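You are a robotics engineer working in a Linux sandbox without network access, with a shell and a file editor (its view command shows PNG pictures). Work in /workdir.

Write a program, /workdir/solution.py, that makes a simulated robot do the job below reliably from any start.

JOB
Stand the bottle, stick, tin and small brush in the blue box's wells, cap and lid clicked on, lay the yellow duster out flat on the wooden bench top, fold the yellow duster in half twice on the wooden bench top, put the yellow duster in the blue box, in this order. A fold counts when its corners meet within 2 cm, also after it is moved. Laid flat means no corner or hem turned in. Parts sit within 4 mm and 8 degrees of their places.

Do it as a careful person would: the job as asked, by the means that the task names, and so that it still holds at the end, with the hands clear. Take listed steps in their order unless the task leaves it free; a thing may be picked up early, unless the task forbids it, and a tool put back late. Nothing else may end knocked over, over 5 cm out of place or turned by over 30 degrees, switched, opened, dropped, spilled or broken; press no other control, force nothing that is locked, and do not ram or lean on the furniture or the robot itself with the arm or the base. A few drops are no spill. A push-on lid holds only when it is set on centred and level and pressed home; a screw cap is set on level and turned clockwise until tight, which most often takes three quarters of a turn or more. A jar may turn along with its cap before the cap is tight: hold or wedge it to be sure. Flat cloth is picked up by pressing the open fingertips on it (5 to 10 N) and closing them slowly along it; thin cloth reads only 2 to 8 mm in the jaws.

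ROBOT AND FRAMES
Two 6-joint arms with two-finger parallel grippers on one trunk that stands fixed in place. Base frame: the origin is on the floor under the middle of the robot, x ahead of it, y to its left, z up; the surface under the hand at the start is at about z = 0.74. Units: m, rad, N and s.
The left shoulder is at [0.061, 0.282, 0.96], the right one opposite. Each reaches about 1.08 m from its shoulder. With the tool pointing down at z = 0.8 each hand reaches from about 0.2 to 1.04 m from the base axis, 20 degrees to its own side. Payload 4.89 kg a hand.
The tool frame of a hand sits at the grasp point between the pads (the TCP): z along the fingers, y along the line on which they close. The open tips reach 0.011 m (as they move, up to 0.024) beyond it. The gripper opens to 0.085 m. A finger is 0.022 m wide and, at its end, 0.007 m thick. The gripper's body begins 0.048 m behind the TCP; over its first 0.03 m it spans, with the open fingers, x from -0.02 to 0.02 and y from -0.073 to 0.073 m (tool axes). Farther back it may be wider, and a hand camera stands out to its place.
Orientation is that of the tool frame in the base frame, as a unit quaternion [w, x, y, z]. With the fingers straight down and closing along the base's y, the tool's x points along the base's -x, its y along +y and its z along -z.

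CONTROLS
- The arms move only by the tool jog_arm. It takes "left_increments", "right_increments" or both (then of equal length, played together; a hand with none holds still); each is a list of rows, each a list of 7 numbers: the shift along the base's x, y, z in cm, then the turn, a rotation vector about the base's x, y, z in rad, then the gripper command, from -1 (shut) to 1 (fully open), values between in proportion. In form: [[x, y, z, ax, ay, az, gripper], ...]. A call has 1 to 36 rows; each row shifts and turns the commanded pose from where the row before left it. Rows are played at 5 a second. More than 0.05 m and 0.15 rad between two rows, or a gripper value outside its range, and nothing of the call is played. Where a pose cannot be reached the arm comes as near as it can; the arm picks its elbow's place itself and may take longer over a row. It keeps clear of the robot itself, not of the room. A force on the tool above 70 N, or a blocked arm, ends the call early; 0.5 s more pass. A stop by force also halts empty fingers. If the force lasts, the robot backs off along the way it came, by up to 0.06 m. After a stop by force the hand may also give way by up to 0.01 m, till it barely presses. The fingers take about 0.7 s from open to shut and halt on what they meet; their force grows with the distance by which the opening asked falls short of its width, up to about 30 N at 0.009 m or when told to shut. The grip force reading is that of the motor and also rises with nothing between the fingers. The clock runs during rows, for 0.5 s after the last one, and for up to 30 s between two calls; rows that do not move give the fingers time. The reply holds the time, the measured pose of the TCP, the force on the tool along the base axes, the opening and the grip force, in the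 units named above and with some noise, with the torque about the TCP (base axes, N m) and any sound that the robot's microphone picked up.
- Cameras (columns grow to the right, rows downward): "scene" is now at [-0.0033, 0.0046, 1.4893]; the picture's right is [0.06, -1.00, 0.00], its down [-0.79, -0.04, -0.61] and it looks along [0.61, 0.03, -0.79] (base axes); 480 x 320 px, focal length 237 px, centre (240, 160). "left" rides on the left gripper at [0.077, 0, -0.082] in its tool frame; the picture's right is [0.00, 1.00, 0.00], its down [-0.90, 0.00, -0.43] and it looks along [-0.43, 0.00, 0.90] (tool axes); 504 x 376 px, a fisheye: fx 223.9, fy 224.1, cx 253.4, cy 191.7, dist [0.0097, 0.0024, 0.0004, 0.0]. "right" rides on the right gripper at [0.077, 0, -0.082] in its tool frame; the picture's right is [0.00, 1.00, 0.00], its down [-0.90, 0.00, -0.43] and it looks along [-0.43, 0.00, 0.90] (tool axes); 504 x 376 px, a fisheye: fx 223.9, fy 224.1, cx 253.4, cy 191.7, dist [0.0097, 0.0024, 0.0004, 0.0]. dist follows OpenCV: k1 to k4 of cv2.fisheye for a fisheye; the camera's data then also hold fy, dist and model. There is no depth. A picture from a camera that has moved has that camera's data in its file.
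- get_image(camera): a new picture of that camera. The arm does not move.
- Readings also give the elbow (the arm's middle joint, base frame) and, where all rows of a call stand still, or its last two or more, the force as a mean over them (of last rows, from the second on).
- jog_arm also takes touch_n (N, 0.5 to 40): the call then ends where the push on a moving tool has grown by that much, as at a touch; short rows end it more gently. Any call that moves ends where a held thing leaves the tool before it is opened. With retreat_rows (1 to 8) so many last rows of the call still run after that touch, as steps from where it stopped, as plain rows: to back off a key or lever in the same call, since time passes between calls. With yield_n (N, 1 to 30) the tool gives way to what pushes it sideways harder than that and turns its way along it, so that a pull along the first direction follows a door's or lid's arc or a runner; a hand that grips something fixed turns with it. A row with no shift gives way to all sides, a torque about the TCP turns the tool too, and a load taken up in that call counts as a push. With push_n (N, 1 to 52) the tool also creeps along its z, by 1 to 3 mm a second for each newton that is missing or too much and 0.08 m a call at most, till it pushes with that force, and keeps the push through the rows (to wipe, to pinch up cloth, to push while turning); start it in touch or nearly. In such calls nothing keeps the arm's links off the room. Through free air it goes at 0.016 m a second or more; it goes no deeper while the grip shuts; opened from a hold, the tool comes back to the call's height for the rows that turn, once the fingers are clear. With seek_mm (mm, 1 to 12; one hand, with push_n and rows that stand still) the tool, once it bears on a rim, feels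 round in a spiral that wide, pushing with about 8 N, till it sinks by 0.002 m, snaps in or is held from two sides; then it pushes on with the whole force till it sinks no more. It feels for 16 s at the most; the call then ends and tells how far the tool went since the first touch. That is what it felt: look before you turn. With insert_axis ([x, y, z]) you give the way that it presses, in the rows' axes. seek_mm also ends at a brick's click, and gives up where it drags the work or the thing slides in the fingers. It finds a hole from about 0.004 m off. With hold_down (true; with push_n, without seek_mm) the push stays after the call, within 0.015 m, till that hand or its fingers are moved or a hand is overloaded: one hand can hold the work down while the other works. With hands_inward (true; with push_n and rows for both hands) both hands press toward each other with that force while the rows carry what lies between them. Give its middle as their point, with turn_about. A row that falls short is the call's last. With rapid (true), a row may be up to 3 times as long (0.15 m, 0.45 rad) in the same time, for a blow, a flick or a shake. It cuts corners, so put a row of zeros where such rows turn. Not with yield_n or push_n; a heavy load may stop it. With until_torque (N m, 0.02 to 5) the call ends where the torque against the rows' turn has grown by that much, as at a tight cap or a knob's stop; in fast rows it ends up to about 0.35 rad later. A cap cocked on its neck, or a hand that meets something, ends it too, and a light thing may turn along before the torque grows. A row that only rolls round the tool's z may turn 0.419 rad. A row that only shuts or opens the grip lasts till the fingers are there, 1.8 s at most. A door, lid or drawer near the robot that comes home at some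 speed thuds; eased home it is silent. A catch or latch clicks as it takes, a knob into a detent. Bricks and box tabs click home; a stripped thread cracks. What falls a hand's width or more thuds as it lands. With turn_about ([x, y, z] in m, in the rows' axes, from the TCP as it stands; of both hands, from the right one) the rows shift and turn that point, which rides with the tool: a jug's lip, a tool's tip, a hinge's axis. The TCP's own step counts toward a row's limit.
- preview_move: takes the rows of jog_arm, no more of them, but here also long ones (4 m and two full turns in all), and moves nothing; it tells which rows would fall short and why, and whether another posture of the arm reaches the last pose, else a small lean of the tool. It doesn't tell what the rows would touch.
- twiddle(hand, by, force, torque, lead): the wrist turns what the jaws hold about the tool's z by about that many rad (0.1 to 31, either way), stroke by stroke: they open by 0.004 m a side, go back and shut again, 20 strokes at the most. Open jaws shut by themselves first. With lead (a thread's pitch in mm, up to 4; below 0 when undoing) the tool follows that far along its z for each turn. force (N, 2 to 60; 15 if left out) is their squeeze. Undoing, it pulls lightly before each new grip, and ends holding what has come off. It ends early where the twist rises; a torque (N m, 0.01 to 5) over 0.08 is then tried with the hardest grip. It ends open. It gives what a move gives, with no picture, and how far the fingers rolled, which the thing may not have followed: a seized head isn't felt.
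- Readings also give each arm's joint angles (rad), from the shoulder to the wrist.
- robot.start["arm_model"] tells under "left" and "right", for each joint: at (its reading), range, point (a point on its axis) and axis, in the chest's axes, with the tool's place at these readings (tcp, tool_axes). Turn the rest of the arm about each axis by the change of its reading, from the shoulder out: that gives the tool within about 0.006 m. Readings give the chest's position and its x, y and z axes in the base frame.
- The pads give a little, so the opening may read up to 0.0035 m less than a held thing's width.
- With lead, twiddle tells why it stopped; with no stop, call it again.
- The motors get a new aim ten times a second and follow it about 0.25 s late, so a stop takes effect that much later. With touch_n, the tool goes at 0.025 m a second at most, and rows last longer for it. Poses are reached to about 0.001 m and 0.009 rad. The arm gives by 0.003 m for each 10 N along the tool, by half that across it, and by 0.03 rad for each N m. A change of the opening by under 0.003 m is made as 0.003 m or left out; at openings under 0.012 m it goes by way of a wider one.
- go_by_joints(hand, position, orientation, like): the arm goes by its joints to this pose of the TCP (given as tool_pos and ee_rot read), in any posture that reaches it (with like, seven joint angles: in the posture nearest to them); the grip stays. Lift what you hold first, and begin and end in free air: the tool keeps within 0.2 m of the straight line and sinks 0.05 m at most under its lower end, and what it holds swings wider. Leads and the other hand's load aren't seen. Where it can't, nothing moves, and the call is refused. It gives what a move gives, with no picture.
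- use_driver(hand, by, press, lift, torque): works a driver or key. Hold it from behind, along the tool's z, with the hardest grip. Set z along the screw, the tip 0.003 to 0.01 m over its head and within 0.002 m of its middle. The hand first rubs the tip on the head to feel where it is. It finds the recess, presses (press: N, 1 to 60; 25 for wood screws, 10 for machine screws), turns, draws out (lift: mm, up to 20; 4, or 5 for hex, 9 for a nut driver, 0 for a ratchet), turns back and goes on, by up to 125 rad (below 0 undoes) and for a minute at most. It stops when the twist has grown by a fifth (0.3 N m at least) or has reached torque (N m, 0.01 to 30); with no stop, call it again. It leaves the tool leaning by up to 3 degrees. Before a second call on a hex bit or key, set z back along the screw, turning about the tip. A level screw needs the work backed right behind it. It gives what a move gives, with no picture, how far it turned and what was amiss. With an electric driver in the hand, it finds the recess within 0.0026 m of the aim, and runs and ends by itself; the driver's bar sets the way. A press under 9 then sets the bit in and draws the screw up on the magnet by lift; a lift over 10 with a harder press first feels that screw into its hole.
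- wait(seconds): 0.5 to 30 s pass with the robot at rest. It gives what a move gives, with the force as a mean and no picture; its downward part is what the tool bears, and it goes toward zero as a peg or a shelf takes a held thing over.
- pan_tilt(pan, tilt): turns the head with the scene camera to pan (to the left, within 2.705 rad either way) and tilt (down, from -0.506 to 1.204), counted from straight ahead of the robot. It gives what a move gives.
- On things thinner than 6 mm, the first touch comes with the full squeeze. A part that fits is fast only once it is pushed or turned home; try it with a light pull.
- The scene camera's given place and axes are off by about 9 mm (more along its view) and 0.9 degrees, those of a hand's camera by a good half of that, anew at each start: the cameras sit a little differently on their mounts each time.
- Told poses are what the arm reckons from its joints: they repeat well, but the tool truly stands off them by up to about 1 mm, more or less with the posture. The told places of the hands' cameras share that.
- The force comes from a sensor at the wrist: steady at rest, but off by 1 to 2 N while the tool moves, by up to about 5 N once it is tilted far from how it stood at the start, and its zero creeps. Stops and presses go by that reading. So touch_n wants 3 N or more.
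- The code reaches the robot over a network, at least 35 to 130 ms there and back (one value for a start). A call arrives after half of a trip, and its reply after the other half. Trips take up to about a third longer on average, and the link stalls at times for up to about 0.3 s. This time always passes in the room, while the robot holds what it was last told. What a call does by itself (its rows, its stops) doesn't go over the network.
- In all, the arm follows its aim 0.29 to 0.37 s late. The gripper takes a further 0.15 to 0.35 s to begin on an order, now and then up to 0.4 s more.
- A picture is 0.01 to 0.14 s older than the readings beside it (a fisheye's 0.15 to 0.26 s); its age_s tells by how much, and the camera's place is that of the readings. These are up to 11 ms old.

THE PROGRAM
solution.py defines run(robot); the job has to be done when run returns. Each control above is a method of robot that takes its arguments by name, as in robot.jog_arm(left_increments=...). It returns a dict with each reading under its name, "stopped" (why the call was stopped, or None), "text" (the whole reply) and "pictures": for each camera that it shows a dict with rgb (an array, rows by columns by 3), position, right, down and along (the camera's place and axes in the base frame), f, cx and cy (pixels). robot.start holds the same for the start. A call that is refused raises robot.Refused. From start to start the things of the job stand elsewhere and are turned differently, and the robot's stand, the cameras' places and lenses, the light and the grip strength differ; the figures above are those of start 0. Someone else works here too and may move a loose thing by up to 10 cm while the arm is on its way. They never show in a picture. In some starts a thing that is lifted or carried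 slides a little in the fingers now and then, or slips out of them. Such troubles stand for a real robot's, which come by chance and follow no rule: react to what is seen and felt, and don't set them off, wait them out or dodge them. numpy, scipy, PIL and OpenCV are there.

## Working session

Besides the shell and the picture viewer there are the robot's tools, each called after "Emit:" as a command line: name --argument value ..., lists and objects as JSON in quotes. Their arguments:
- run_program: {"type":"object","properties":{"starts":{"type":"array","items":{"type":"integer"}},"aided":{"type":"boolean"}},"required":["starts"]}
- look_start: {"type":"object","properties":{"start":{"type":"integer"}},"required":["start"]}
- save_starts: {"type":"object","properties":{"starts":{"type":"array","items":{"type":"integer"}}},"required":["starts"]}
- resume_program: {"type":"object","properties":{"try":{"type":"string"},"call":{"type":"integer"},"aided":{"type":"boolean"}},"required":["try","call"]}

Start 0 reads:
time_s: 0.0
left_tool_pos: [0.6024, 0.2885, 0.9987]
left_ee_rot: [0.0, 0.0, 1.0, 0.0]
left_ft_force: [0.0, 0.0, 0.0]
left_moment: [0.0, 0.0, 0.0]
left_opening: 0.0853
left_finger_force: 0.0
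left_joint angles: [-0.005, 0.176, 0.0, 1.752, 1.929, 1.571, -0.005]
left_elbow: [0.1351, 0.4129, 1.3781]
right_tool_pos: [0.5541, -0.2542, 0.9826]
right_ee_rot: [0.0, 0.0, 1.0, 0.0]
right_ft_force: [0.0, 0.0, 0.0]
right_moment: [0.0, 0.0, 0.0]
right_opening: 0.0853
right_finger_force: 0.1
right_joint angles: [0.063, 0.105, 0.0, 1.88, 1.986, 1.571, 0.063]
right_elbow: [0.1041, -0.41, 1.3831]
chest position: [0.0001, 0.0001, 0.96]
chest axes: [[1.0, 0.0, 0.0], [0.0, 1.0, 0.0], [0.0, 0.0, 1.0]]
head pan, tilt: [0.056, 0.909]
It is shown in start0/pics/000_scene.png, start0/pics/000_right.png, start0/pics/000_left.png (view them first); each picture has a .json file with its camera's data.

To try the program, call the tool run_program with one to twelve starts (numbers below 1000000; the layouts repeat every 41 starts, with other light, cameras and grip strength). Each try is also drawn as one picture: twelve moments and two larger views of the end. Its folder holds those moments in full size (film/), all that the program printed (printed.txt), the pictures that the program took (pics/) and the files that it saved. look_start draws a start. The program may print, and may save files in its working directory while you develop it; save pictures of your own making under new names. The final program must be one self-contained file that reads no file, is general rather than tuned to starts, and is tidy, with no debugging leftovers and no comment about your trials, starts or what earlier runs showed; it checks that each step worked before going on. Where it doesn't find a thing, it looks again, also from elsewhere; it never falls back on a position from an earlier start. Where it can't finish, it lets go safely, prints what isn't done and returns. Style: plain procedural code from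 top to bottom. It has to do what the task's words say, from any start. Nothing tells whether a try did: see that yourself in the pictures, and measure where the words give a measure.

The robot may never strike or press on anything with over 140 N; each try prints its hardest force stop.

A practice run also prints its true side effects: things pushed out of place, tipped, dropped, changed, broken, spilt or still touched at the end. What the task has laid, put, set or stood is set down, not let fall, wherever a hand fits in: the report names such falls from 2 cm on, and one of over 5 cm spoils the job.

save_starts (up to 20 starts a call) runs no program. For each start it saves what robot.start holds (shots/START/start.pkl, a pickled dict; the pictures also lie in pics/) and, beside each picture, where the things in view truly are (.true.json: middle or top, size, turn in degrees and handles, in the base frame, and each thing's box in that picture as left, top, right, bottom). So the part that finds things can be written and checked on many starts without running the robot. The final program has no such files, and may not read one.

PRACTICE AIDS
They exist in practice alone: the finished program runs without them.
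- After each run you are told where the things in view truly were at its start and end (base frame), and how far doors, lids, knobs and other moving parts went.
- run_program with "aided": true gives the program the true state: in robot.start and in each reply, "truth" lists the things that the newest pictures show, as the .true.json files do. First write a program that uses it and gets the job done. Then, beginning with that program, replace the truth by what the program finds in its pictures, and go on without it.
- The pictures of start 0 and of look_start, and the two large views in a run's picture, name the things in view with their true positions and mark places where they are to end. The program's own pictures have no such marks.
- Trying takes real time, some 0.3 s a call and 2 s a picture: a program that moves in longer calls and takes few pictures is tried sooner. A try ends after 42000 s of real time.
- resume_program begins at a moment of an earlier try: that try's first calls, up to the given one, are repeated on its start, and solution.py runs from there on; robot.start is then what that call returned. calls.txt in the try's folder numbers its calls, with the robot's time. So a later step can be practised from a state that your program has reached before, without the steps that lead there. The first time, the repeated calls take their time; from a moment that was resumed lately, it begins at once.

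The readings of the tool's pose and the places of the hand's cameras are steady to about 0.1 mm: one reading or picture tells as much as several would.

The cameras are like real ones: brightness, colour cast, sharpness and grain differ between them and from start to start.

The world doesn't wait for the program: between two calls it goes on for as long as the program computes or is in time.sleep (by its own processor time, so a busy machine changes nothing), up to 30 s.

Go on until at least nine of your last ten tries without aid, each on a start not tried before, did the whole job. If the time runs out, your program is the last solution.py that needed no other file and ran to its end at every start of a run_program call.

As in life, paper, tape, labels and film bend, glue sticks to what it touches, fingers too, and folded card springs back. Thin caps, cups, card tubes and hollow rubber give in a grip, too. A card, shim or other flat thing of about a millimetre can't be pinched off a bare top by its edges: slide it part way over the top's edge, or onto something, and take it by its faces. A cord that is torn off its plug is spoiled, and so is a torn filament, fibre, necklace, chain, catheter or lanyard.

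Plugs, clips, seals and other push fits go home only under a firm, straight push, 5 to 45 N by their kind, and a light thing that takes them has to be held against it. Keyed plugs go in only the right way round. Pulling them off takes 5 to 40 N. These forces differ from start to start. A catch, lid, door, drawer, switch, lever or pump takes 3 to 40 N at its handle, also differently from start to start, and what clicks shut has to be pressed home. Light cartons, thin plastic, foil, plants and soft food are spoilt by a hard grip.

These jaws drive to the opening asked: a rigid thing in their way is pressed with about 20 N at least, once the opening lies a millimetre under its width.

```bash
cd /workdir; ls -laR . | head -60; cat start0/pics/*.json; nproc; free -g; python3 -c "import numpy, scipy, cv2, PIL, sys; print(sys.version, numpy.__version__, scipy.__version__, cv2.__version__, PIL.__version__)"
```

```text
.:
total 16
drwxr-xr-x  4 agent agent 4096 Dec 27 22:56 .
drwxr-xr-x 22 root  root  4096 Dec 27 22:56 ..
drwxr-xr-x  2 agent agent 4096 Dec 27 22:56 pics
drwxr-xr-x  3 agent agent 4096 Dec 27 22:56 start0

./pics:
total 8
drwxr-xr-x 2 agent agent 4096 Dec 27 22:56 .
drwxr-xr-x 4 agent agent 4096 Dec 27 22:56 ..

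./start0:
total 12
drwxr-xr-x 3 agent agent 4096 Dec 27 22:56 .
drwxr-xr-x 4 agent agent 4096 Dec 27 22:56 ..
drwxr-xr-x 2 agent agent 4096 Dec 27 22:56 pics

./start0/pics:
total 836
drwxr-xr-x 2 agent agent   4096 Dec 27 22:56 .
drwxr-xr-x 3 agent agent   4096 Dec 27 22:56 ..
-rw-r--r-- 1 agent agent    267 Jan  1  1970 000_left.json
-rw-r--r-- 1 agent agent 298375 Jan  1  1970 000_left.png
-rw-r--r-- 1 agent agent    266 Jan  1  1970 000_right.json
-rw-r--r-- 1 agent agent 281049 Jan  1  1970 000_right.png
-rw-r--r-- 1 agent agent    197 Jan  1  1970 000_scene.json
-rw-r--r-- 1 agent agent 251592 Jan  1  1970 000_scene.png
{"position": [0.5253, 0.2883, 1.0797], "right": [-0.0007, 1.0, 0.0017], "down": [0.9025, -0.0002, 0.4306], "along": [0.4306, 0.0018, -0.9025], "f": 223.9, "cx": 253.4, "cy": 191.7, "fy": 224.1, "dist": [0.0097, 0.0024, 0.0004, 0.0], "model": "fisheye", "age_s": 0.21}{"position": [0.4768, -0.254, 1.0636], "right": [-0.0009, 1.0, 0.0011], "down": [0.9024, 0.0004, 0.4309], "along": [0.4309, 0.0014, -0.9024], "f": 223.9, "cx": 253.4, "cy": 191.7, "fy": 224.1, "dist": [0.0097, 0.0024, 0.0004, 0.0], "model": "fisheye", "age_s": 0.22}{"position": [-0.0033, 0.0046, 1.4893], "right": [0.0564, -0.9984, 0.0], "down": [-0.7875, -0.0445, -0.6147], "along": [0.6137, 0.0347, -0.7888], "f": 236.6, "cx": 240.0, "cy": 160.0, "age_s": 0.1}2
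               total        used        free      shared  buff/cache   available
Mem:               3           0           3           0           0           3
Swap:              0           0           0
3.13.15 (main, Aug  5 2026, 12:25:43) [GCC 15.3.0] 2.3.5 1.16.1 4.12.0 12.3.0
```

View /workdir/start0/pics/000_scene.png

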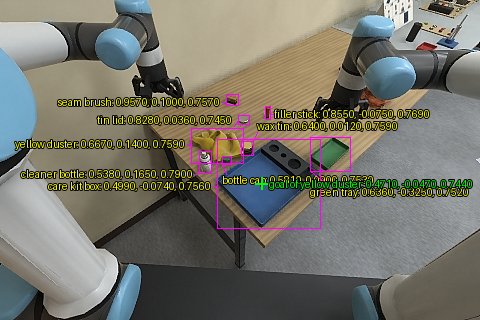

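View /workdir/start0/pics/000_left.png

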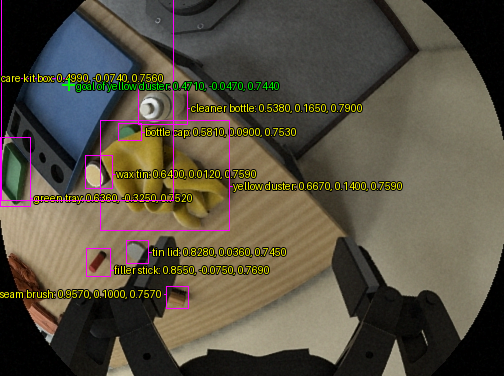

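View /workdir/start0/pics/000_right.png

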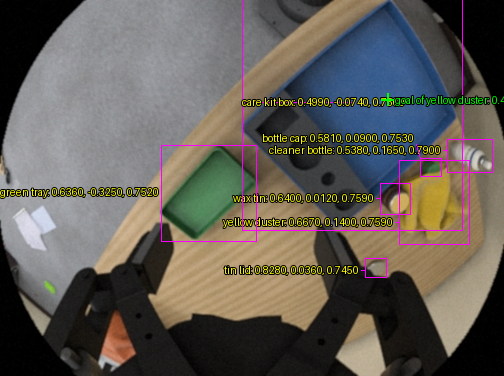

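Emit:
save_starts --starts '[0,1,2,3,4,5,6,7,8,9,10,11,12,13,14,15,16,17,18,19]'

```text
shots/0: start.pkl, pics/000_scene.true.json, pics/000_right.true.json, pics/000_left.true.json
shots/1: start.pkl, pics/000_scene.true.json, pics/000_right.true.json, pics/000_left.true.json
shots/2: start.pkl, pics/000_scene.true.json, pics/000_right.true.json, pics/000_left.true.json
shots/3: start.pkl, pics/000_scene.true.json, pics/000_right.true.json, pics/000_left.true.json
shots/4: start.pkl, pics/000_scene.true.json, pics/000_right.true.json, pics/000_left.true.json
shots/5: start.pkl, pics/000_scene.true.json, pics/000_right.true.json, pics/000_left.true.json
shots/6: start.pkl, pics/000_scene.true.json, pics/000_right.true.json, pics/000_left.true.json
shots/7: start.pkl, pics/000_scene.true.json, pics/000_right.true.json, pics/000_left.true.json
shots/8: start.pkl, pics/000_scene.true.json, pics/000_right.true.json, pics/000_left.true.json
shots/9: start.pkl, pics/000_scene.true.json, pics/000_right.true.json, pics/000_left.true.json
shots/10: start.pkl, pics/000_scene.true.json, pics/000_right.true.json, pics/000_left.true.json
shots/11: start.pkl, pics/000_scene.true.json, pics/000_right.true.json, pics/000_left.true.json
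shots/12: start.pkl, pics/000_scene.true.json, pics/000_right.true.json, pics/000_left.true.json
shots/13: start.pkl, pics/000_scene.true.json, pics/000_right.true.json, pics/000_left.true.json
shots/14: start.pkl, pics/000_scene.true.json, pics/000_right.true.json, pics/000_left.true.json
shots/15: start.pkl, pics/000_scene.true.json, pics/000_right.true.json, pics/000_left.true.json
shots/16: start.pkl, pics/000_scene.true.json, pics/000_right.true.json, pics/000_left.true.json
shots/17: start.pkl, pics/000_scene.true.json, pics/000_right.true.json, pics/000_left.true.json
shots/18: start.pkl, pics/000_scene.true.json, pics/000_right.true.json, pics/000_left.true.json
shots/19: start.pkl, pics/000_scene.true.json, pics/000_right.true.json, pics/000_left.true.json
```

Emit:
look_start --start 1

```text
time_s: 0.0
left_tool_pos: [0.568, 0.1782, 1.0675]
left_ee_rot: [0.0, 0.0, 1.0, 0.0]
left_ft_force: [0.0, 0.0, 0.0]
left_moment: [0.0, 0.0, 0.0]
left_opening: 0.0851
left_finger_force: 0.1
left_joint angles: [0.204, 0.143, 0.0, 1.609, 1.752, 1.571, 0.204]
left_elbow: [0.1179, 0.4009, 1.381]
right_tool_pos: [0.6735, -0.4044, 1.0037]
right_ee_rot: [0.0, -0.001, 1.0, -0.001]
right_ft_force: [0.0, 0.0, 0.0]
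right_moment: [0.0, 0.0, 0.0]
right_opening: 0.0851
right_finger_force: 0.0
right_joint angles: [-0.194, 0.3, 0.0, 1.581, 1.881, 1.573, -0.197]
right_elbow: [0.1849, -0.4371, 1.3661]
chest position: [-0.0, -0.0001, 0.9601]
chest axes: [[1.0, 0.0002, 0.0], [-0.0002, 1.0, 0.0], [0.0, 0.0, 1.0]]
head pan, tilt: [-0.026, 0.902]
pictures: runs/002_start1/pics/000_scene.png, runs/002_start1/pics/000_right.png, runs/002_start1/pics/000_left.png
```

Emit:
save_starts --starts '[20,21,22,23,24,25,26,27,28,29,30,31,32,33,34,35,36,37,38,39]'

```text
shots/20: start.pkl, pics/000_scene.true.json, pics/000_right.true.json, pics/000_left.true.json
shots/21: start.pkl, pics/000_scene.true.json, pics/000_right.true.json, pics/000_left.true.json
shots/22: start.pkl, pics/000_scene.true.json, pics/000_right.true.json, pics/000_left.true.json
shots/23: start.pkl, pics/000_scene.true.json, pics/000_right.true.json, pics/000_left.true.json
shots/24: start.pkl, pics/000_scene.true.json, pics/000_right.true.json, pics/000_left.true.json
shots/25: start.pkl, pics/000_scene.true.json, pics/000_right.true.json, pics/000_left.true.json
shots/26: start.pkl, pics/000_scene.true.json, pics/000_right.true.json, pics/000_left.true.json
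shots/27: start.pkl, pics/000_scene.true.json, pics/000_right.true.json, pics/000_left.true.json
shots/28: start.pkl, pics/000_scene.true.json, pics/000_right.true.json, pics/000_left.true.json
shots/29: start.pkl, pics/000_scene.true.json, pics/000_right.true.json, pics/000_left.true.json
shots/30: start.pkl, pics/000_scene.true.json, pics/000_right.true.json, pics/000_left.true.json
shots/31: start.pkl, pics/000_scene.true.json, pics/000_right.true.json, pics/000_left.true.json
shots/32: start.pkl, pics/000_scene.true.json, pics/000_right.true.json, pics/000_left.true.json
shots/33: start.pkl, pics/000_scene.true.json, pics/000_right.true.json, pics/000_left.true.json
shots/34: start.pkl, pics/000_scene.true.json, pics/000_right.true.json, pics/000_left.true.json
shots/35: start.pkl, pics/000_scene.true.json, pics/000_right.true.json, pics/000_left.true.json
shots/36: start.pkl, pics/000_scene.true.json, pics/000_right.true.json, pics/000_left.true.json
shots/37: start.pkl, pics/000_scene.true.json, pics/000_right.true.json, pics/000_left.true.json
shots/38: start.pkl, pics/000_scene.true.json, pics/000_right.true.json, pics/000_left.true.json
shots/39: start.pkl, pics/000_scene.true.json, pics/000_right.true.json, pics/000_left.true.json
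```

```bash
cd /workdir; cat shots/0/pics/000_scene.true.json; echo; ls shots/0 shots/0/pics; python3 -c "
import pickle
d=pickle.load(open('shots/0/start.pkl','rb'))
for k,v in d.items():
    if k=='pictures':
        for c,p in v.items(): print(c,{a:(b.shape if hasattr(b,'shape') else b) for a,b in p.items()})
    else: print(k,type(v),v)
"
```

```text
{"time_s": 0.0, "things": [{"name": "cleaner bottle", "centre": [0.538, 0.165, 0.79], "size": [0.038, 0.038, 0.1], "yaw": -14.0, "tilt": 0, "foot_top_z": [0.74, 0.84], "box": [199, 151, 211, 173]}, {"name": "filler stick", "centre": [0.855, -0.075, 0.769], "size": [0.021, 0.021, 0.058], "yaw": 116.0, "tilt": 0, "foot_top_z": [0.74, 0.798], "box": [265, 106, 270, 119]}, {"name": "wax tin", "centre": [0.64, 0.012, 0.759], "size": [0.048, 0.048, 0.038], "yaw": -47.0, "tilt": 0, "foot_top_z": [0.74, 0.778], "box": [241, 141, 253, 155]}, {"name": "seam brush", "centre": [0.957, 0.1, 0.757], "size": [0.055, 0.027, 0.034], "yaw": 68.0, "tilt": 0, "foot_top_z": [0.74, 0.774], "box": [226, 94, 238, 105]}, {"name": "bottle cap", "centre": [0.581, 0.09, 0.753], "size": [0.034, 0.034, 0.027], "yaw": -45.0, "tilt": 0, "foot_top_z": [0.74, 0.767], "box": [222, 156, 231, 164]}, {"name": "tin lid", "centre": [0.828, 0.036, 0.745], "size": [0.05, 0.05, 0.011], "yaw": -30.0, "tilt": 0, "foot_top_z": [0.74, 0.751], "box": [238, 115, 249, 124]}, {"name": "yellow duster", "centre": [0.667, 0.14, 0.759], "corners": [[0.607, 0.026, 0.763], [0.762, 0.181, 0.745], [0.67, 0.246, 0.765], [0.568, 0.111, 0.754]], "top_z": 0.8, "own_corners": [[0.689, 0.196, 0.75], [0.762, 0.181, 0.745], [0.595, 0.08, 0.741], [0.57, 0.142, 0.741]], "lies_open": 0.26, "box": [191, 128, 243, 163]}, {"name": "wooden bench top", "top": [1.064, -0.308, 0.74], "size": [1.48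, 0.78], "yaw": -45.0}, {"name": "blue box", "top": [0.471, -0.047, 0.744], "size": [0.224, 0.226], "yaw": -45.0}, {"name": "green tray", "centre": [0.636, -0.325, 0.752], "size": [0.16, 0.085, 0.024], "yaw": -45.0, "tilt": 0, "foot_top_z": [0.74, 0.764], "box": [310, 137, 350, 171]}, {"name": "care kit box", "centre": [0.499, -0.074, 0.756], "size": [0.31, 0.235, 0.032], "yaw": -45.0, "tilt": 0, "foot_top_z": [0.74, 0.772], "box": [217, 139, 320, 228]}]}
shots/0:
pics
start.pkl

shots/0/pics:
000_left.json
000_left.png
000_left.true.json
000_right.json
000_right.png
000_right.true.json
000_scene.json
000_scene.png
000_scene.true.json
stopped <class 'NoneType'> None
text <class 'str'> time_s: 0.0
left_tool_pos: [0.6024, 0.2885, 0.9987]
left_ee_rot: [0.0, 0.0, 1.0, 0.0]
left_ft_force: [0.0, 0.0, 0.0]
left_moment: [0.0, 0.0, 0.0]
left_opening: 0.0853
left_finger_force: 0.0
left_joint angles: [-0.005, 0.176, 0.0, 1.752, 1.929, 1.571, -0.005]
left_elbow: [0.1351, 0.4129, 1.3781]
right_tool_pos: [0.5541, -0.2542, 0.9826]
right_ee_rot: [0.0, 0.0, 1.0, 0.0]
right_ft_force: [0.0, 0.0, 0.0]
right_moment: [0.0, 0.0, 0.0]
right_opening: 0.0853
right_finger_force: 0.1
right_joint angles: [0.063, 0.105, 0.0, 1.88, 1.986, 1.571, 0.063]
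right_elbow: [0.1041, -0.41, 1.3831]
chest position: [0.0001, 0.0001, 0.96]
chest axes: [[1.0, 0.0, 0.0], [0.0, 1.0, 0.0], [0.0, 0.0, 1.0]]
head pan, tilt: [0.056, 0.909]
time_s <class 'float'> 0.0
left_tool_pos <class 'list'> [0.6024, 0.2885, 0.9987]
left_ee_rot <class 'list'> [0.0, 0.0, 1.0, 0.0]
left_ft_force <class 'list'> [0.0, 0.0, 0.0]
left_moment <class 'list'> [0.0, 0.0, 0.0]
left_opening <class 'float'> 0.0853
left_finger_force <class 'float'> 0.0
left_joint angles <class 'list'> [-0.005, 0.176, 0.0, 1.752, 1.929, 1.571, -0.005]
left_elbow <class 'list'> [0.1351, 0.4129, 1.3781]
right_tool_pos <class 'list'> [0.5541, -0.2542, 0.9826]
right_ee_rot <class 'list'> [0.0, 0.0, 1.0, 0.0]
right_ft_force <class 'list'> [0.0, 0.0, 0.0]
right_moment <class 'list'> [0.0, 0.0, 0.0]
right_opening <class 'float'> 0.0853
right_finger_force <class 'float'> 0.1
right_joint angles <class 'list'> [0.063, 0.105, 0.0, 1.88, 1.986, 1.571, 0.063]
right_elbow <class 'list'> [0.1041, -0.41, 1.3831]
chest position <class 'list'> [0.0001, 0.0001, 0.96]
chest axes <class 'list'> [[1.0, 0.0, 0.0], [0.0, 1.0, 0.0], [0.0, 0.0, 1.0]]
head pan, tilt <class 'list'> [0.056, 0.909]
scene {'position': (3,), 'right': (3,), 'down': (3,), 'along': (3,), 'f': 236.6, 'cx': 240.0, 'cy': 160.0, 'age_s': 0.1, 'rgb': (320, 480, 3)}
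right {'position': (3,), 'right': (3,), 'down': (3,), 'along': (3,), 'f': 223.9, 'cx': 253.4, 'cy': 191.7, 'fy': 224.1, 'dist': (4,), 'model': 'fisheye', 'age_s': 0.22, 'rgb': (376, 504, 3)}
left {'position': (3,), 'right': (3,), 'down': (3,), 'along': (3,), 'f': 223.9, 'cx': 253.4, 'cy': 191.7, 'fy': 224.1, 'dist': (4,), 'model': 'fisheye', 'age_s': 0.21, 'rgb': (376, 504, 3)}
arm_model <class 'dict'> {'left': {'at': [-0.00454, 0.17698, 0.0, 1.75231, 1.92911, 1.57097, -0.00436], 'range': [[-2.96706, 2.96706], [-1.65806, 1.95477], [0.0, 0.0], [0.03491, 2.86234], [-1.15192, 4.76475], [-2.96706, 2.96706], [-3.05433, 3.05433]], 'point': [[0.06, 0.42, 0.0], [0.0606, 0.282, 0.0], [0.0606, 0.282, 0.0], [0.1348, 0.4133, 0.4184], [0.5019, 0.415, 0.2809], [0.5025, 0.288, 0.2809], [0.6025, 0.2885, 0.1809]], 'axis': [[0.0, 0.0, -1.0], [-0.0046, 1.0, 0.0], [0.0, 0.0, 0.0], [-0.0046, 1.0, 0.0], [0.0046, -1.0, 0.0], [1.0, 0.0046, 0.0], [0.0, -0.0001, 1.0]], 'slides': [False, False, False, False, False, False, False], 'tcp': [0.6025, 0.2885, 0.0388], 'tool_axes': [[-1.0, -0.0002, 0.0], [-0.0002, 1.0, 0.0001], [0.0, 0.0001, -1.0]]}, 'right': {'at': [0.0637, 0.10542, 0.0, 1.88024, 1.98618, 1.57132, 0.06336], 'range': [[-2.96706, 2.96706], [-1.65806, 1.95477], [0.0, 0.0], [0.03491, 2.86234], [-1.15192, 4.76475], [-2.96706, 2.96706], [-3.05433, 3.05433]], 'point': [[0.06, -0.42, 0.0], [0.0512, -0.2823, 0.0], [0.0512, -0.2823, 0.0], [0.1042, -0.4102, 0.4226], [0.4622, -0.3873, 0.2646], [0.4541, -0.2606, 0.2646], [0.554, -0.2543, 0.1647]], 'axis': [[0.0, 0.0, 1.0], [-0.0636, 0.998, 0.0], [0.0, 0.0, 0.0], [-0.0636, 0.998, 0.0], [0.0636, -0.998, 0.0], [-0.998, -0.0636, -0.0006], [0.0006, -0.0005, -1.0]], 'slides': [False, False, False, False, False, False, False], 'tcp': [0.5541, -0.2543, 0.0226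], 'tool_axes': [[-1.0, -0.0003, -0.0006], [-0.0003, 1.0, -0.0005], [0.0006, -0.0005, -1.0]]}}
```

Emit:
save_starts --starts '[40,41,42,43]'

```text
shots/40: start.pkl, pics/000_scene.true.json, pics/000_right.true.json, pics/000_left.true.json
shots/41: start.pkl, pics/000_scene.true.json, pics/000_right.true.json, pics/000_left.true.json
shots/42: start.pkl, pics/000_scene.true.json, pics/000_right.true.json, pics/000_left.true.json
shots/43: start.pkl, pics/000_scene.true.json, pics/000_right.true.json, pics/000_left.true.json
```

```bash
cd /workdir; cat > tools_sum.py <<'E'
import json,glob,pickle
for s in range(44):
    T={}
    try:
        for c in ['left','right','scene']:
            for t in json.load(open(f'shots/{s}/pics/000_{c}.true.json'))['things']:
                T[t['name']]=t
    except: continue
    d=pickle.load(open(f'shots/{s}/start.pkl','rb'))
    print(s,d['left_tool_pos'],d['right_tool_pos'],d['head pan, tilt'])
    for n in sorted(T):
        t=T[n]
        if n=='yellow duster': print('   ',n,t['centre'],t['top_z'],t['lies_open'])
        else: print('   ',n,t.get('centre',t.get('top')),t['size'],t['yaw'],t.get('tilt'))
E
python3 tools_sum.py | head -150
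```

```text
0 [0.6024, 0.2885, 0.9987] [0.5541, -0.2542, 0.9826] [0.056, 0.909]
    blue box [0.471, -0.047, 0.744] [0.224, 0.226] -45.0 None
    bottle cap [0.581, 0.09, 0.753] [0.034, 0.034, 0.027] -45.0 0
    care kit box [0.499, -0.074, 0.756] [0.31, 0.235, 0.032] -45.0 0
    cleaner bottle [0.538, 0.165, 0.79] [0.038, 0.038, 0.1] -14.0 0
    filler stick [0.855, -0.075, 0.769] [0.021, 0.021, 0.058] 116.0 0
    green tray [0.636, -0.325, 0.752] [0.16, 0.085, 0.024] -45.0 0
    seam brush [0.957, 0.1, 0.757] [0.055, 0.027, 0.034] 68.0 0
    tin lid [0.828, 0.036, 0.745] [0.05, 0.05, 0.011] -30.0 0
    wax tin [0.64, 0.012, 0.759] [0.048, 0.048, 0.038] -47.0 0
    wooden bench top [1.064, -0.308, 0.74] [1.48, 0.78] -45.0 None
    yellow duster [0.667, 0.14, 0.759] 0.8 0.26
1 [0.568, 0.1782, 1.0675] [0.6735, -0.4044, 1.0037] [-0.026, 0.902]
    blue box [0.471, -0.118, 0.744] [0.224, 0.226] -45.0 None
    bottle cap [0.836, -0.016, 0.753] [0.034, 0.034, 0.027] -96.0 0
    care kit box [0.499, -0.145, 0.756] [0.31, 0.235, 0.032] -45.0 0
    cleaner bottle [0.847, -0.181, 0.79] [0.038, 0.038, 0.1] -179.0 0
    filler stick [0.767, -0.067, 0.769] [0.021, 0.021, 0.058] 86.0 0
    green tray [0.636, -0.396, 0.752] [0.16, 0.085, 0.024] -45.0 0
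    seam brush [0.768, -0.149, 0.757] [0.055, 0.027, 0.034] 54.0 0
    tin lid [0.72, -0.106, 0.745] [0.05, 0.05, 0.011] -52.0 0
    wax tin [0.643, -0.044, 0.759] [0.048, 0.048, 0.038] -47.0 0
    wooden bench top [1.064, -0.378, 0.74] [1.48, 0.78] -45.0 None
    yellow duster [0.666, 0.069, 0.758] 0.8 0.25
2 [0.5227, 0.2022, 1.0052] [0.5401, -0.1503, 1.0369] [-0.028, 0.874]
    blue box [0.507, -0.012, 0.744] [0.224, 0.226] -45.0 None
    bottle cap [0.617, 0.126, 0.753] [0.034, 0.034, 0.027] -45.0 0
    care kit box [0.534, -0.039, 0.756] [0.31, 0.235, 0.032] -45.0 0
    cleaner bottle [0.597, 0.216, 0.79] [0.038, 0.038, 0.1] -53.0 0
    filler stick [0.89, 0.126, 0.769] [0.021, 0.021, 0.058] -162.0 0
    green tray [0.672, -0.29, 0.752] [0.16, 0.085, 0.024] -45.0 0
    seam brush [0.829, -0.189, 0.757] [0.055, 0.027, 0.034] 104.0 0
    tin lid [0.919, 0.04, 0.745] [0.05, 0.05, 0.011] 136.0 0
    wax tin [0.71, 0.031, 0.759] [0.048, 0.048, 0.038] -15.0 0
    wooden bench top [1.1, -0.272, 0.74] [1.48, 0.78] -45.0 None
    yellow duster [0.703, 0.175, 0.758] 0.8 0.26
3 [0.5999, 0.26, 0.9896] [0.5805, -0.3091, 1.0407] [0.049, 0.904]
    blue box [0.507, -0.082, 0.744] [0.224, 0.226] -45.0 None
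    bottle cap [0.965, 0.135, 0.753] [0.034, 0.034, 0.027] 58.0 0
    care kit box [0.534, -0.109, 0.756] [0.31, 0.235, 0.032] -45.0 0
    cleaner bottle [0.558, 0.1, 0.79] [0.038, 0.038, 0.1] -55.0 0
    filler stick [0.712, -0.04, 0.769] [0.021, 0.021, 0.058] -98.0 0
    green tray [0.672, -0.36, 0.752] [0.16, 0.085, 0.024] -45.0 0
    seam brush [0.781, -0.229, 0.757] [0.055, 0.027, 0.034] -124.0 0
    tin lid [0.639, 0.192, 0.745] [0.05, 0.05, 0.011] 114.0 0
    wax tin [0.833, 0.028, 0.759] [0.048, 0.048, 0.038] -64.0 0
    wooden bench top [1.1, -0.343, 0.74] [1.48, 0.78] -45.0 None
    yellow duster [0.702, 0.104, 0.757] 0.801 0.26
4 [0.5138, 0.2237, 1.052] [0.5809, -0.3388, 1.0573] [-0.035, 0.916]
    blue box [0.436, -0.082, 0.744] [0.224, 0.226] -45.0 None
    bottle cap [0.545, 0.051, 0.753] [0.034, 0.034, 0.027] -48.0 0
    care kit box [0.463, -0.11, 0.756] [0.31, 0.235, 0.032] -45.0 0
    cleaner bottle [0.562, 0.174, 0.79] [0.038, 0.038, 0.1] -44.0 0
    filler stick [0.771, 0.162, 0.769] [0.021, 0.021, 0.058] -78.0 0
    green tray [0.601, -0.361, 0.752] [0.16, 0.085, 0.024] -45.0 0
    seam brush [0.767, -0.19, 0.757] [0.055, 0.027, 0.034] -113.0 0
    tin lid [0.84, -0.129, 0.745] [0.05, 0.05, 0.011] -79.0 0
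    wax tin [0.66, -0.057, 0.759] [0.048, 0.048, 0.038] -59.0 0
    wooden bench top [1.029, -0.343, 0.74] [1.48, 0.78] -45.0 None
    yellow duster [0.632, 0.104, 0.758] 0.8 0.26
5 [0.5439, 0.1345, 1.0598] [0.5418, -0.2869, 1.0355] [0.035, 0.902]
    blue box [0.471, -0.047, 0.744] [0.224, 0.226] -45.0 None
    bottle cap [0.761, -0.177, 0.753] [0.034, 0.034, 0.027] -145.0 0
    care kit box [0.499, -0.074, 0.756] [0.31, 0.235, 0.032] -45.0 0
    cleaner bottle [0.88, 0.007, 0.79] [0.038, 0.038, 0.1] -112.0 0
    filler stick [0.581, 0.223, 0.769] [0.021, 0.021, 0.058] 16.0 0
    green tray [0.636, -0.325, 0.752] [0.16, 0.085, 0.024] -45.0 0
    seam brush [0.816, 0.138, 0.757] [0.055, 0.027, 0.034] 113.0 0
    tin lid [0.819, -0.069, 0.745] [0.05, 0.05, 0.011] -42.0 0
    wax tin [0.64, 0.021, 0.759] [0.048, 0.048, 0.038] -37.0 0
    wooden bench top [1.064, -0.307, 0.74] [1.48, 0.78] -45.0 None
    yellow duster [0.666, 0.14, 0.758] 0.801 0.26
6 [0.6585, 0.264, 1.0381] [0.6885, -0.3888, 1.025] [-0.016, 0.899]
    blue box [0.471, -0.047, 0.744] [0.224, 0.226] -45.0 None
    bottle cap [0.581, 0.09, 0.753] [0.034, 0.034, 0.027] -45.0 0
    care kit box [0.499, -0.074, 0.756] [0.31, 0.235, 0.032] -45.0 0
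    cleaner bottle [0.584, 0.201, 0.79] [0.038, 0.038, 0.1] -81.0 0
    filler stick [0.806, -0.077, 0.769] [0.021, 0.021, 0.058] 58.0 0
    green tray [0.636, -0.325, 0.752] [0.16, 0.085, 0.024] -45.0 0
    seam brush [0.758, 0.036, 0.757] [0.055, 0.027, 0.034] -112.0 0
    tin lid [0.835, 0.08, 0.745] [0.05, 0.05, 0.011] -75.0 0
    wax tin [0.853, -0.181, 0.759] [0.048, 0.048, 0.038] -121.0 0
    wooden bench top [1.064, -0.308, 0.74] [1.48, 0.78] -45.0 None
    yellow duster [0.667, 0.14, 0.758] 0.8 0.26
7 [0.5229, 0.2013, 1.0366] [0.637, -0.2217, 1.0432] [0.009, 0.878]
    blue box [0.507, -0.012, 0.744] [0.224, 0.226] -45.0 None
    bottle cap [0.617, 0.126, 0.753] [0.034, 0.034, 0.027] -45.0 0
    care kit box [0.534, -0.039, 0.756] [0.31, 0.235, 0.032] -45.0 0
    cleaner bottle [0.609, 0.249, 0.79] [0.038, 0.038, 0.1] -167.0 0
    filler stick [0.904, -0.037, 0.769] [0.021, 0.021, 0.058] 53.0 0
    green tray [0.672, -0.29, 0.752] [0.16, 0.085, 0.024] -45.0 0
    seam brush [0.74, 0.04, 0.757] [0.055, 0.027, 0.034] 177.0 0
    tin lid [0.852, 0.032, 0.745] [0.05, 0.05, 0.011] 58.0 0
    wax tin [0.659, 0.062, 0.759] [0.048, 0.048, 0.038] -40.0 0
    wooden bench top [1.1, -0.272, 0.74] [1.48, 0.78] -45.0 None
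    yellow duster [0.703, 0.176, 0.76] 0.8 0.25
8 [0.5344, 0.1703, 0.9984] [0.522, -0.2049, 1.0554] [-0.054, 0.918]
    blue box [0.436, -0.082, 0.744] [0.224, 0.226] -45.0 None
    bottle cap [0.546, 0.055, 0.753] [0.034, 0.034, 0.027] -45.0 0
    care kit box [0.463, -0.11, 0.756] [0.31, 0.235, 0.032] -45.0 0
    cleaner bottle [0.53, 0.157, 0.79] [0.038, 0.038, 0.1] -60.0 0
    filler stick [0.825, -0.122, 0.769] [0.021, 0.021, 0.058] 89.0 0
    green tray [0.601, -0.361, 0.752] [0.16, 0.085, 0.024] -45.0 0
    seam brush [0.829, 0.004, 0.757] [0.055, 0.027, 0.034] -176.0 0
    tin lid [0.72, -0.095, 0.745] [0.05, 0.05, 0.011] -76.0 0
    wax tin [0.905, 0.098, 0.759] [0.048, 0.048, 0.038] 148.0 0
    wooden bench top [1.029, -0.343, 0.74] [1.48, 0.78] -45.0 None
    yellow duster [0.632, 0.104, 0.758] 0.8 0.26
9 [0.5305, 0.1818, 1.0648] [0.6283, -0.2066, 1.035] [0.014, 0.888]
    blue box [0.507, -0.012, 0.744] [0.224, 0.226] -45.0 None
    bottle cap [0.991, 0.019, 0.753] [0.034, 0.034, 0.027] -41.0 0
    care kit box [0.534, -0.039, 0.756] [0.31, 0.235, 0.032] -45.0 0
    cleaner bottle [0.9, 0.081, 0.79] [0.038, 0.038, 0.1] -63.0 0
    filler stick [0.87, -0.057, 0.769] [0.021, 0.021, 0.058] -127.0 0
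    green tray [0.672, -0.29, 0.752] [0.16, 0.085, 0.024] -45.0 0
    seam brush [0.798, 0.157, 0.757] [0.055, 0.027, 0.034] 163.0 0
    tin lid [0.784, -0.092, 0.745] [0.05, 0.05, 0.011] 55.0 0
    wax tin [0.685, 0.04, 0.759] [0.048, 0.048, 0.038] -34.0 0
    wooden bench top [1.1, -0.272, 0.74] [1.48, 0.78] -45.0 None
    yellow duster [0.702, 0.175, 0.757] 0.801 0.26
10 [0.6674, 0.3349, 0.9999] [0.5415, -0.1449, 1.0455] [-0.026, 0.874]
    blue box [0.507, -0.012, 0.744] [0.224, 0.226] -45.0 None
    bottle cap [0.687, 0.3, 0.753] [0.034, 0.034, 0.027] -42.0 0
    care kit box [0.534, -0.039, 0.756] [0.31, 0.235, 0.032] -45.0 0
    cleaner bottle [0.548, 0.176, 0.79] [0.038, 0.038, 0.1] -42.0 0
    filler stick [0.755, -0.18, 0.769] [0.021, 0.021, 0.058] -65.0 0
    green tray [0.672, -0.29, 0.752] [0.16, 0.085, 0.024] -45.0 0
    seam brush [1.03, 0.12, 0.757] [0.055, 0.027, 0.034] -90.0 0
    tin lid [0.859, -0.028, 0.745] [0.05, 0.05, 0.011] 31.0 0
    wax tin [0.709, 0.051, 0.759] [0.048, 0.048, 0.038] -56.0 0
    wooden bench top [1.1, -0.272, 0.74] [1.48, 0.78] -45.0 None
    yellow duster [0.702, 0.175, 0.757] 0.801 0.26
11 [0.5277, 0.1916, 1.0797] [0.6416, -0.2603, 1.0112] [-0.051, 0.871]
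    blue box [0.507, -0.012, 0.744] [0.224, 0.226] -45.0 None
    bottle cap [0.753, -0.115, 0.753] [0.034, 0.034, 0.027] -65.0 0
    care kit box [0.534, -0.039, 0.756] [0.31, 0.235, 0.032] -45.0 0
    cleaner bottle [0.598, 0.225, 0.79] [0.038, 0.038, 0.1] -170.0 0
    filler stick [0.968, 0.173, 0.769] [0.021, 0.021, 0.058] -130.0 0
    green tray [0.672, -0.29, 0.752] [0.16, 0.085, 0.024] -45.0 0
    seam brush [0.934, 0.062, 0.757] [0.055, 0.027, 0.034] -103.0 0
    tin lid [0.85, 0.148, 0.745] [0.05, 0.05, 0.011] 26.0 0
    wax tin [0.697, 0.041, 0.759] [0.048, 0.048, 0.038] -23.0 0
    wooden bench top [1.1, -0.272, 0.74] [1.48, 0.78] -45.0 None
    yellow duster [0.702, 0.175, 0.757] 0.801 0.27
12 [0.6181, 0.1615, 1.078] [0.545, -0.2996, 1.009] [0.016, 0.934]
    blue box [0.436, -0.082, 0.744] [0.224, 0.226] -45.0 None
    bottle cap [0.546, 0.055, 0.753] [0.034, 0.034, 0.027] -45.0 0
    care kit box [0.463, -0.11, 0.756] [0.31, 0.235, 0.032] -45.0 0
    cleaner bottle [0.546, 0.163, 0.79] [0.038, 0.038, 0.1] -14.0 0
    filler stick [0.888, 0.021, 0.769] [0.021, 0.021, 0.058] 108.0 0Traceback (most recent call last):
  File "/workdir/tools_sum.py", line 14, in <module>
    else: print('   ',n,t.get('centre',t.get('top')),t['size'],t['yaw'],t.get('tilt'))
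          ~~~~~^^^^^^^^^^^^^^^^^^^^^^^^^^^^^^^^^^^^^^^^^^^^^^^^^^^^^^^^^^^^^^^^^^^^^^^
BrokenPipeError: [Errno 32] Broken pipe
```

```bash
cd /workdir; cat > tools_sum.py <<'E'
import json,glob,pickle,numpy as np
def truth(s):
    T={}
    for c in ['left','right','scene']:
        for t in json.load(open(f'shots/{s}/pics/000_{c}.true.json'))['things']:
            T[t['name']]=t
    return T
if __name__=='__main__':
  for s in range(44):
    T=truth(s)
    b=T['wooden bench top']; a=np.radians(b['yaw']); R=np.array([[np.cos(a),np.sin(a)],[-np.sin(a),np.cos(a)]])
    f=lambda n: ('%6.3f,%6.3f'%tuple(R@(np.array(T[n]['centre'][:2])-b['top'][:2]))) if n in T else '     --      '
    print('%2d'%s,b['top'],b['yaw'],b['size'],'|',' | '.join(f(n) for n in ['care kit box','green tray','yellow duster','cleaner bottle','bottle cap','wax tin','tin lid','filler stick','seam brush']), set(T)-{'care kit box','green tray','yellow duster','cleaner bottle','bottle cap','wax tin','tin lid','filler stick','seam brush','blue box','wooden bench top'}, [ (n,T[n]['tilt']) for n in T if T[n].get('tilt')])
E
python3 tools_sum.py
python3 - <<'E'
from PIL import Image
for k,cam in enumerate(['scene','left','right']):
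    ims=[Image.open(f'/workdir/shots/{s}/pics/000_{cam}.png') for s in range(12)]
    w,h=ims[0].size
    M=Image.new('RGB',(w*4,h*3))
    for i,im in enumerate(ims): M.paste(im,(i%4*w,i//4*h))
    M.save(f'/tmp/m_{cam}.png')
E
```

```text
 0 [1.064, -0.308, 0.74] -45.0 [1.48, 0.78] | -0.565,-0.234 | -0.291,-0.315 | -0.598, 0.036 | -0.706,-0.037 | -0.623,-0.060 | -0.526,-0.074 | -0.410, 0.076 | -0.313, 0.017 | -0.364, 0.213 set() []
 1 [1.064, -0.378, 0.74] -45.0 [1.48, 0.78] | -0.564,-0.235 | -0.290,-0.315 | -0.598, 0.035 | -0.293,-0.014 | -0.417, 0.095 | -0.534,-0.062 | -0.436,-0.051 | -0.430, 0.010 | -0.371,-0.047 set() []
 2 [1.1, -0.272, 0.74] -45.0 [1.48, 0.78] | -0.565,-0.235 | -0.290,-0.315 | -0.597, 0.035 | -0.701,-0.011 | -0.623,-0.060 | -0.490,-0.062 | -0.349, 0.093 | -0.430, 0.133 | -0.250,-0.133 set() []
 3 [1.1, -0.343, 0.74] -45.0 [1.48, 0.78] | -0.566,-0.235 | -0.291,-0.315 | -0.598, 0.035 | -0.697,-0.070 | -0.433, 0.243 | -0.451, 0.074 | -0.704, 0.052 | -0.489,-0.060 | -0.306,-0.145 set() []
 4 [1.029, -0.343, 0.74] -45.0 [1.48, 0.78] | -0.565,-0.235 | -0.290,-0.315 | -0.597, 0.035 | -0.696, 0.035 | -0.621,-0.064 | -0.463,-0.059 | -0.285, 0.018 | -0.540, 0.175 | -0.293,-0.077 set() []
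 5 [1.064, -0.307, 0.74] -45.0 [1.48, 0.78] | -0.564,-0.235 | -0.290,-0.315 | -0.598, 0.035 | -0.352, 0.092 | -0.306,-0.122 | -0.532,-0.068 | -0.342,-0.005 | -0.716, 0.033 | -0.490, 0.139 set() []
 6 [1.064, -0.308, 0.74] -45.0 [1.48, 0.78] | -0.565,-0.234 | -0.291,-0.315 | -0.598, 0.036 | -0.699, 0.021 | -0.623,-0.060 | -0.239,-0.059 | -0.436, 0.112 | -0.346,-0.019 | -0.460, 0.027 set() []
 7 [1.1, -0.272, 0.74] -45.0 [1.48, 0.78] | -0.565,-0.235 | -0.290,-0.315 | -0.598, 0.036 | -0.716, 0.021 | -0.623,-0.060 | -0.548,-0.076 | -0.390, 0.040 | -0.305, 0.028 | -0.475,-0.034 set() []
 8 [1.029, -0.343, 0.74] -45.0 [1.48, 0.78] | -0.565,-0.235 | -0.290,-0.315 | -0.597, 0.035 | -0.706, 0.001 | -0.623,-0.060 | -0.400, 0.224 | -0.394,-0.043 | -0.301, 0.012 | -0.387, 0.104 set() []
 9 [1.1, -0.272, 0.74] -45.0 [1.48, 0.78] | -0.565,-0.235 | -0.290,-0.315 | -0.598, 0.035 | -0.391, 0.108 | -0.283, 0.129 | -0.514,-0.073 | -0.351,-0.096 | -0.315,-0.011 | -0.517, 0.090 set() []
10 [1.1, -0.272, 0.74] -45.0 [1.48, 0.78] | -0.565,-0.235 | -0.290,-0.315 | -0.598, 0.035 | -0.707,-0.074 | -0.697, 0.112 | -0.505,-0.048 | -0.343, 0.002 | -0.309,-0.179 | -0.327, 0.228 set() []
11 [1.1, -0.272, 0.74] -45.0 [1.48, 0.78] | -0.565,-0.235 | -0.290,-0.315 | -0.598, 0.035 | -0.706,-0.004 | -0.356,-0.134 | -0.506,-0.064 | -0.474, 0.120 | -0.408, 0.221 | -0.354, 0.119 set() []
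12 [1.029, -0.343, 0.74] -45.0 [1.48, 0.78] | -0.565,-0.235 | -0.290,-0.315 | -0.597, 0.035 | -0.699, 0.016 | -0.623,-0.060 | -0.505,-0.071 | -0.324, 0.041 | -0.357, 0.158 | -0.445, 0.074 set() []
13 [1.029, -0.343, 0.74] -45.0 [1.48, 0.78] | -0.565,-0.235 | -0.290,-0.315 | -0.598, 0.035 | -0.713,-0.064 | -0.694, 0.020 | -0.498, 0.130 | -0.237,-0.128 | -0.455,-0.083 | -0.469,-0.021 set() []
14 [1.029, -0.343, 0.74] -45.0 [1.48, 0.78] | -0.565,-0.235 | -0.290,-0.315 | -0.598, 0.035 | -0.702,-0.071 | -0.468, 0.054 | -0.497,-0.073 | -0.276, 0.138 | -0.247,-0.157 | -0.288, 0.031 set() []
15 [1.1, -0.272, 0.74] -45.0 [1.48, 0.78] | -0.565,-0.235 | -0.290,-0.315 | -0.598, 0.035 | -0.695, 0.032 | -0.366,-0.055 | -0.532,-0.069 | -0.465,-0.061 | -0.368, 0.119 | -0.400, 0.186 set() []
16 [1.1, -0.272, 0.74] -45.0 [1.48, 0.78] | -0.565,-0.235 | -0.290,-0.315 | -0.598, 0.035 | -0.707,-0.023 | -0.530,-0.071 | -0.402, 0.176 | -0.379,-0.064 | -0.410, 0.115 | -0.341, 0.027 set() []
17 [1.1, -0.272, 0.74] -45.0 [1.48, 0.78] | -0.565,-0.235 | -0.290,-0.315 | -0.598, 0.035 | -0.706,-0.028 | -0.363, 0.140 | -0.549,-0.077 | -0.331,-0.093 | -0.486, 0.062 | -0.351, 0.009 set() []
18 [1.135, -0.307, 0.74] -45.0 [1.48, 0.78] | -0.565,-0.235 | -0.290,-0.315 | -0.597, 0.035 | -0.689,-0.066 | -0.623,-0.060 | -0.313,-0.123 | -0.506,-0.053 | -0.298, 0.003 | -0.433, 0.116 set() []
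19 [1.064, -0.308, 0.74] -45.0 [1.48, 0.78] | -0.565,-0.234 | -0.291,-0.315 | -0.598, 0.035 | -0.709,-0.031 | -0.533,-0.066 | -0.474, 0.067 | -0.366,-0.038 | -0.322, 0.166 | -0.393, 0.139 set() []
20 [1.1, -0.343, 0.74] -45.0 [1.48, 0.78] | -0.566,-0.235 | -0.291,-0.315 | -0.598, 0.035 | -0.708, 0.076 | -0.313,-0.176 | -0.544,-0.069 | -0.419, 0.153 | -0.360, 0.207 | -0.241, 0.045 set() []
21 [1.1, -0.272, 0.74] -45.0 [1.48, 0.78] | -0.565,-0.235 | -0.290,-0.315 | -0.598, 0.035 | -0.704, 0.035 | -0.684,-0.062 | -0.550,-0.061 | -0.383, 0.031 | -0.313,-0.038 | -0.359, 0.128 set() []
22 [1.135, -0.307, 0.74] -45.0 [1.48, 0.78] | -0.565,-0.235 | -0.290,-0.315 | -0.598, 0.035 | -0.706,-0.072 | -0.354,-0.076 | -0.549,-0.060 | -0.422,-0.040 | -0.709, 0.020 | -0.366, 0.198 set() []
23 [1.1, -0.272, 0.74] -45.0 [1.48, 0.78] | -0.565,-0.235 | -0.290,-0.315 | -0.598, 0.035 | -0.692,-0.067 | -0.699, 0.037 | -0.363, 0.120 | -0.427,-0.051 | -0.348,-0.076 | -0.385, 0.043 set() []
24 [1.029, -0.343, 0.74] -45.0 [1.48, 0.78] | -0.565,-0.235 | -0.290,-0.315 | -0.598, 0.035 | -0.712, 0.029 | -0.622,-0.071 | -0.245, 0.044 | -0.460,-0.023 | -0.450, 0.054 | -0.387,-0.024 set() []
25 [1.07, 0.185, 0.74] 0.0 [1.48, 0.78] | -0.565,-0.235 | -0.290,-0.315 | -0.597, 0.035 | -0.688,-0.068 | -0.368, 0.127 | -0.488,-0.053 | -0.275,-0.119 | -0.314, 0.251 | -0.264, 0.079 set() []
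26 [1.029, -0.343, 0.74] -45.0 [1.48, 0.78] | -0.565,-0.235 | -0.290,-0.315 | -0.598, 0.035 | -0.709, 0.069 | -0.285, 0.289 | -0.523,-0.061 | -0.439, 0.035 | -0.309,-0.021 | -0.365,-0.141 set() []
27 [1.1, -0.272, 0.74] -45.0 [1.48, 0.78] | -0.565,-0.235 | -0.290,-0.315 | -0.597, 0.034 | -0.709,-0.066 | -0.712, 0.004 | -0.435, 0.135 | -0.417, 0.025 | -0.356,-0.092 | -0.313, 0.016 set() []
28 [1.1, -0.272, 0.74] -45.0 [1.48, 0.78] | -0.565,-0.235 | -0.290,-0.315 | -0.598, 0.035 | -0.699,-0.042 | -0.700, 0.027 | -0.474,-0.063 | -0.317,-0.160 | -0.434, 0.185 | -0.349, 0.036 set() []
29 [1.064, -0.307, 0.74] -45.0 [1.48, 0.78] | -0.564,-0.235 | -0.290,-0.315 | -0.598, 0.035 | -0.696, 0.014 | -0.361,-0.142 | -0.534,-0.067 | -0.367,-0.022 | -0.476, 0.185 | -0.475, 0.047 set() []
30 [1.029, -0.343, 0.74] -45.0 [1.48, 0.78] | -0.565,-0.235 | -0.290,-0.315 | -0.598, 0.035 | -0.701, 0.031 | -0.237,-0.004 | -0.332, 0.134 | -0.310,-0.148 | -0.684,-0.072 | -0.467, 0.127 set() []
31 [1.029, -0.343, 0.74] -45.0 [1.48, 0.78] | -0.565,-0.235 | -0.290,-0.315 | -0.598, 0.035 | -0.704, 0.011 | -0.472, 0.030 | -0.537,-0.076 | -0.356, 0.122 | -0.332,-0.144 | -0.257, 0.035 set() []
32 [1.064, -0.307, 0.74] -45.0 [1.48, 0.78] | -0.564,-0.235 | -0.290,-0.315 | -0.598, 0.035 | -0.684,-0.074 | -0.589,-0.083 | -0.344, 0.139 | -0.505,-0.062 | -0.387, 0.027 | -0.357,-0.117 set() []
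33 [1.1, -0.272, 0.74] -45.0 [1.48, 0.78] | -0.565,-0.235 | -0.290,-0.315 | -0.598, 0.035 | -0.717,-0.037 | -0.594,-0.083 | -0.464, 0.028 | -0.317,-0.088 | -0.345, 0.205 | -0.328, 0.112 set() []
34 [1.1, -0.272, 0.74] -45.0 [1.48, 0.78] | -0.565,-0.235 | -0.290,-0.315 | -0.598, 0.035 | -0.698,-0.074 | -0.698, 0.120 | -0.515,-0.066 | -0.408, 0.016 | -0.416, 0.238 | -0.490, 0.127 set() []
35 [1.1, -0.272, 0.74] -45.0 [1.48, 0.78] | -0.565,-0.235 | -0.290,-0.315 | -0.598, 0.035 | -0.692,-0.076 | -0.687, 0.018 | -0.523,-0.071 | -0.303,-0.156 | -0.312,-0.073 | -0.344, 0.143 set() []
36 [1.029, -0.343, 0.74] -45.0 [1.48, 0.78] | -0.565,-0.235 | -0.290,-0.315 | -0.597, 0.035 | -0.714,-0.013 | -0.623,-0.060 | -0.380, 0.240 | -0.346,-0.043 | -0.444, 0.031 | -0.396, 0.139 set() []
37 [1.1, -0.272, 0.74] -45.0 [1.48, 0.78] | -0.565,-0.235 | -0.290,-0.315 | -0.598, 0.035 | -0.472, 0.009 | -0.651,-0.082 | -0.511, 0.098 | -0.284,-0.187 | -0.358, 0.025 | -0.332, 0.102 set() []
38 [1.029, -0.343, 0.74] -45.0 [1.48, 0.78] | -0.565,-0.235 | -0.290,-0.315 | -0.597, 0.035 | -0.680,-0.083 | -0.623,-0.060 | -0.338, 0.150 | -0.701, 0.031 | -0.373,-0.041 | -0.494, 0.105 set() []
39 [1.135, -0.378, 0.74] -45.0 [1.48, 0.78] | -0.565,-0.235 | -0.290,-0.315 | -0.598, 0.035 | -0.378,-0.056 | -0.706, 0.026 | -0.525,-0.052 | -0.405, 0.022 | -0.316, 0.009 | -0.320, 0.105 set() []
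40 [1.1, -0.272, 0.74] -45.0 [1.48, 0.78] | -0.565,-0.235 | -0.290,-0.315 | -0.597, 0.034 | -0.305,-0.108 | -0.520,-0.068 | -0.465, 0.049 | -0.452,-0.071 | -0.292,-0.214 | -0.358,-0.024 set() []
41 [1.064, -0.307, 0.74] -45.0 [1.48, 0.78] | -0.564,-0.235 | -0.290,-0.315 | -0.597, 0.035 | -0.706,-0.038 | -0.623,-0.060 | -0.525,-0.074 | -0.409, 0.076 | -0.312, 0.016 | -0.364, 0.211 set() []
42 [1.064, -0.378, 0.74] -45.0 [1.48, 0.78] | -0.564,-0.235 | -0.290,-0.315 | -0.598, 0.035 | -0.293,-0.014 | -0.417, 0.095 | -0.534,-0.062 | -0.436,-0.051 | -0.430, 0.010 | -0.371,-0.047 set() []
43 [1.1, -0.272, 0.74] -45.0 [1.48, 0.78] | -0.565,-0.235 | -0.290,-0.315 | -0.597, 0.035 | -0.701,-0.010 | -0.623,-0.060 | -0.490,-0.062 | -0.349, 0.093 | -0.430, 0.133 | -0.250,-0.133 set() []
```

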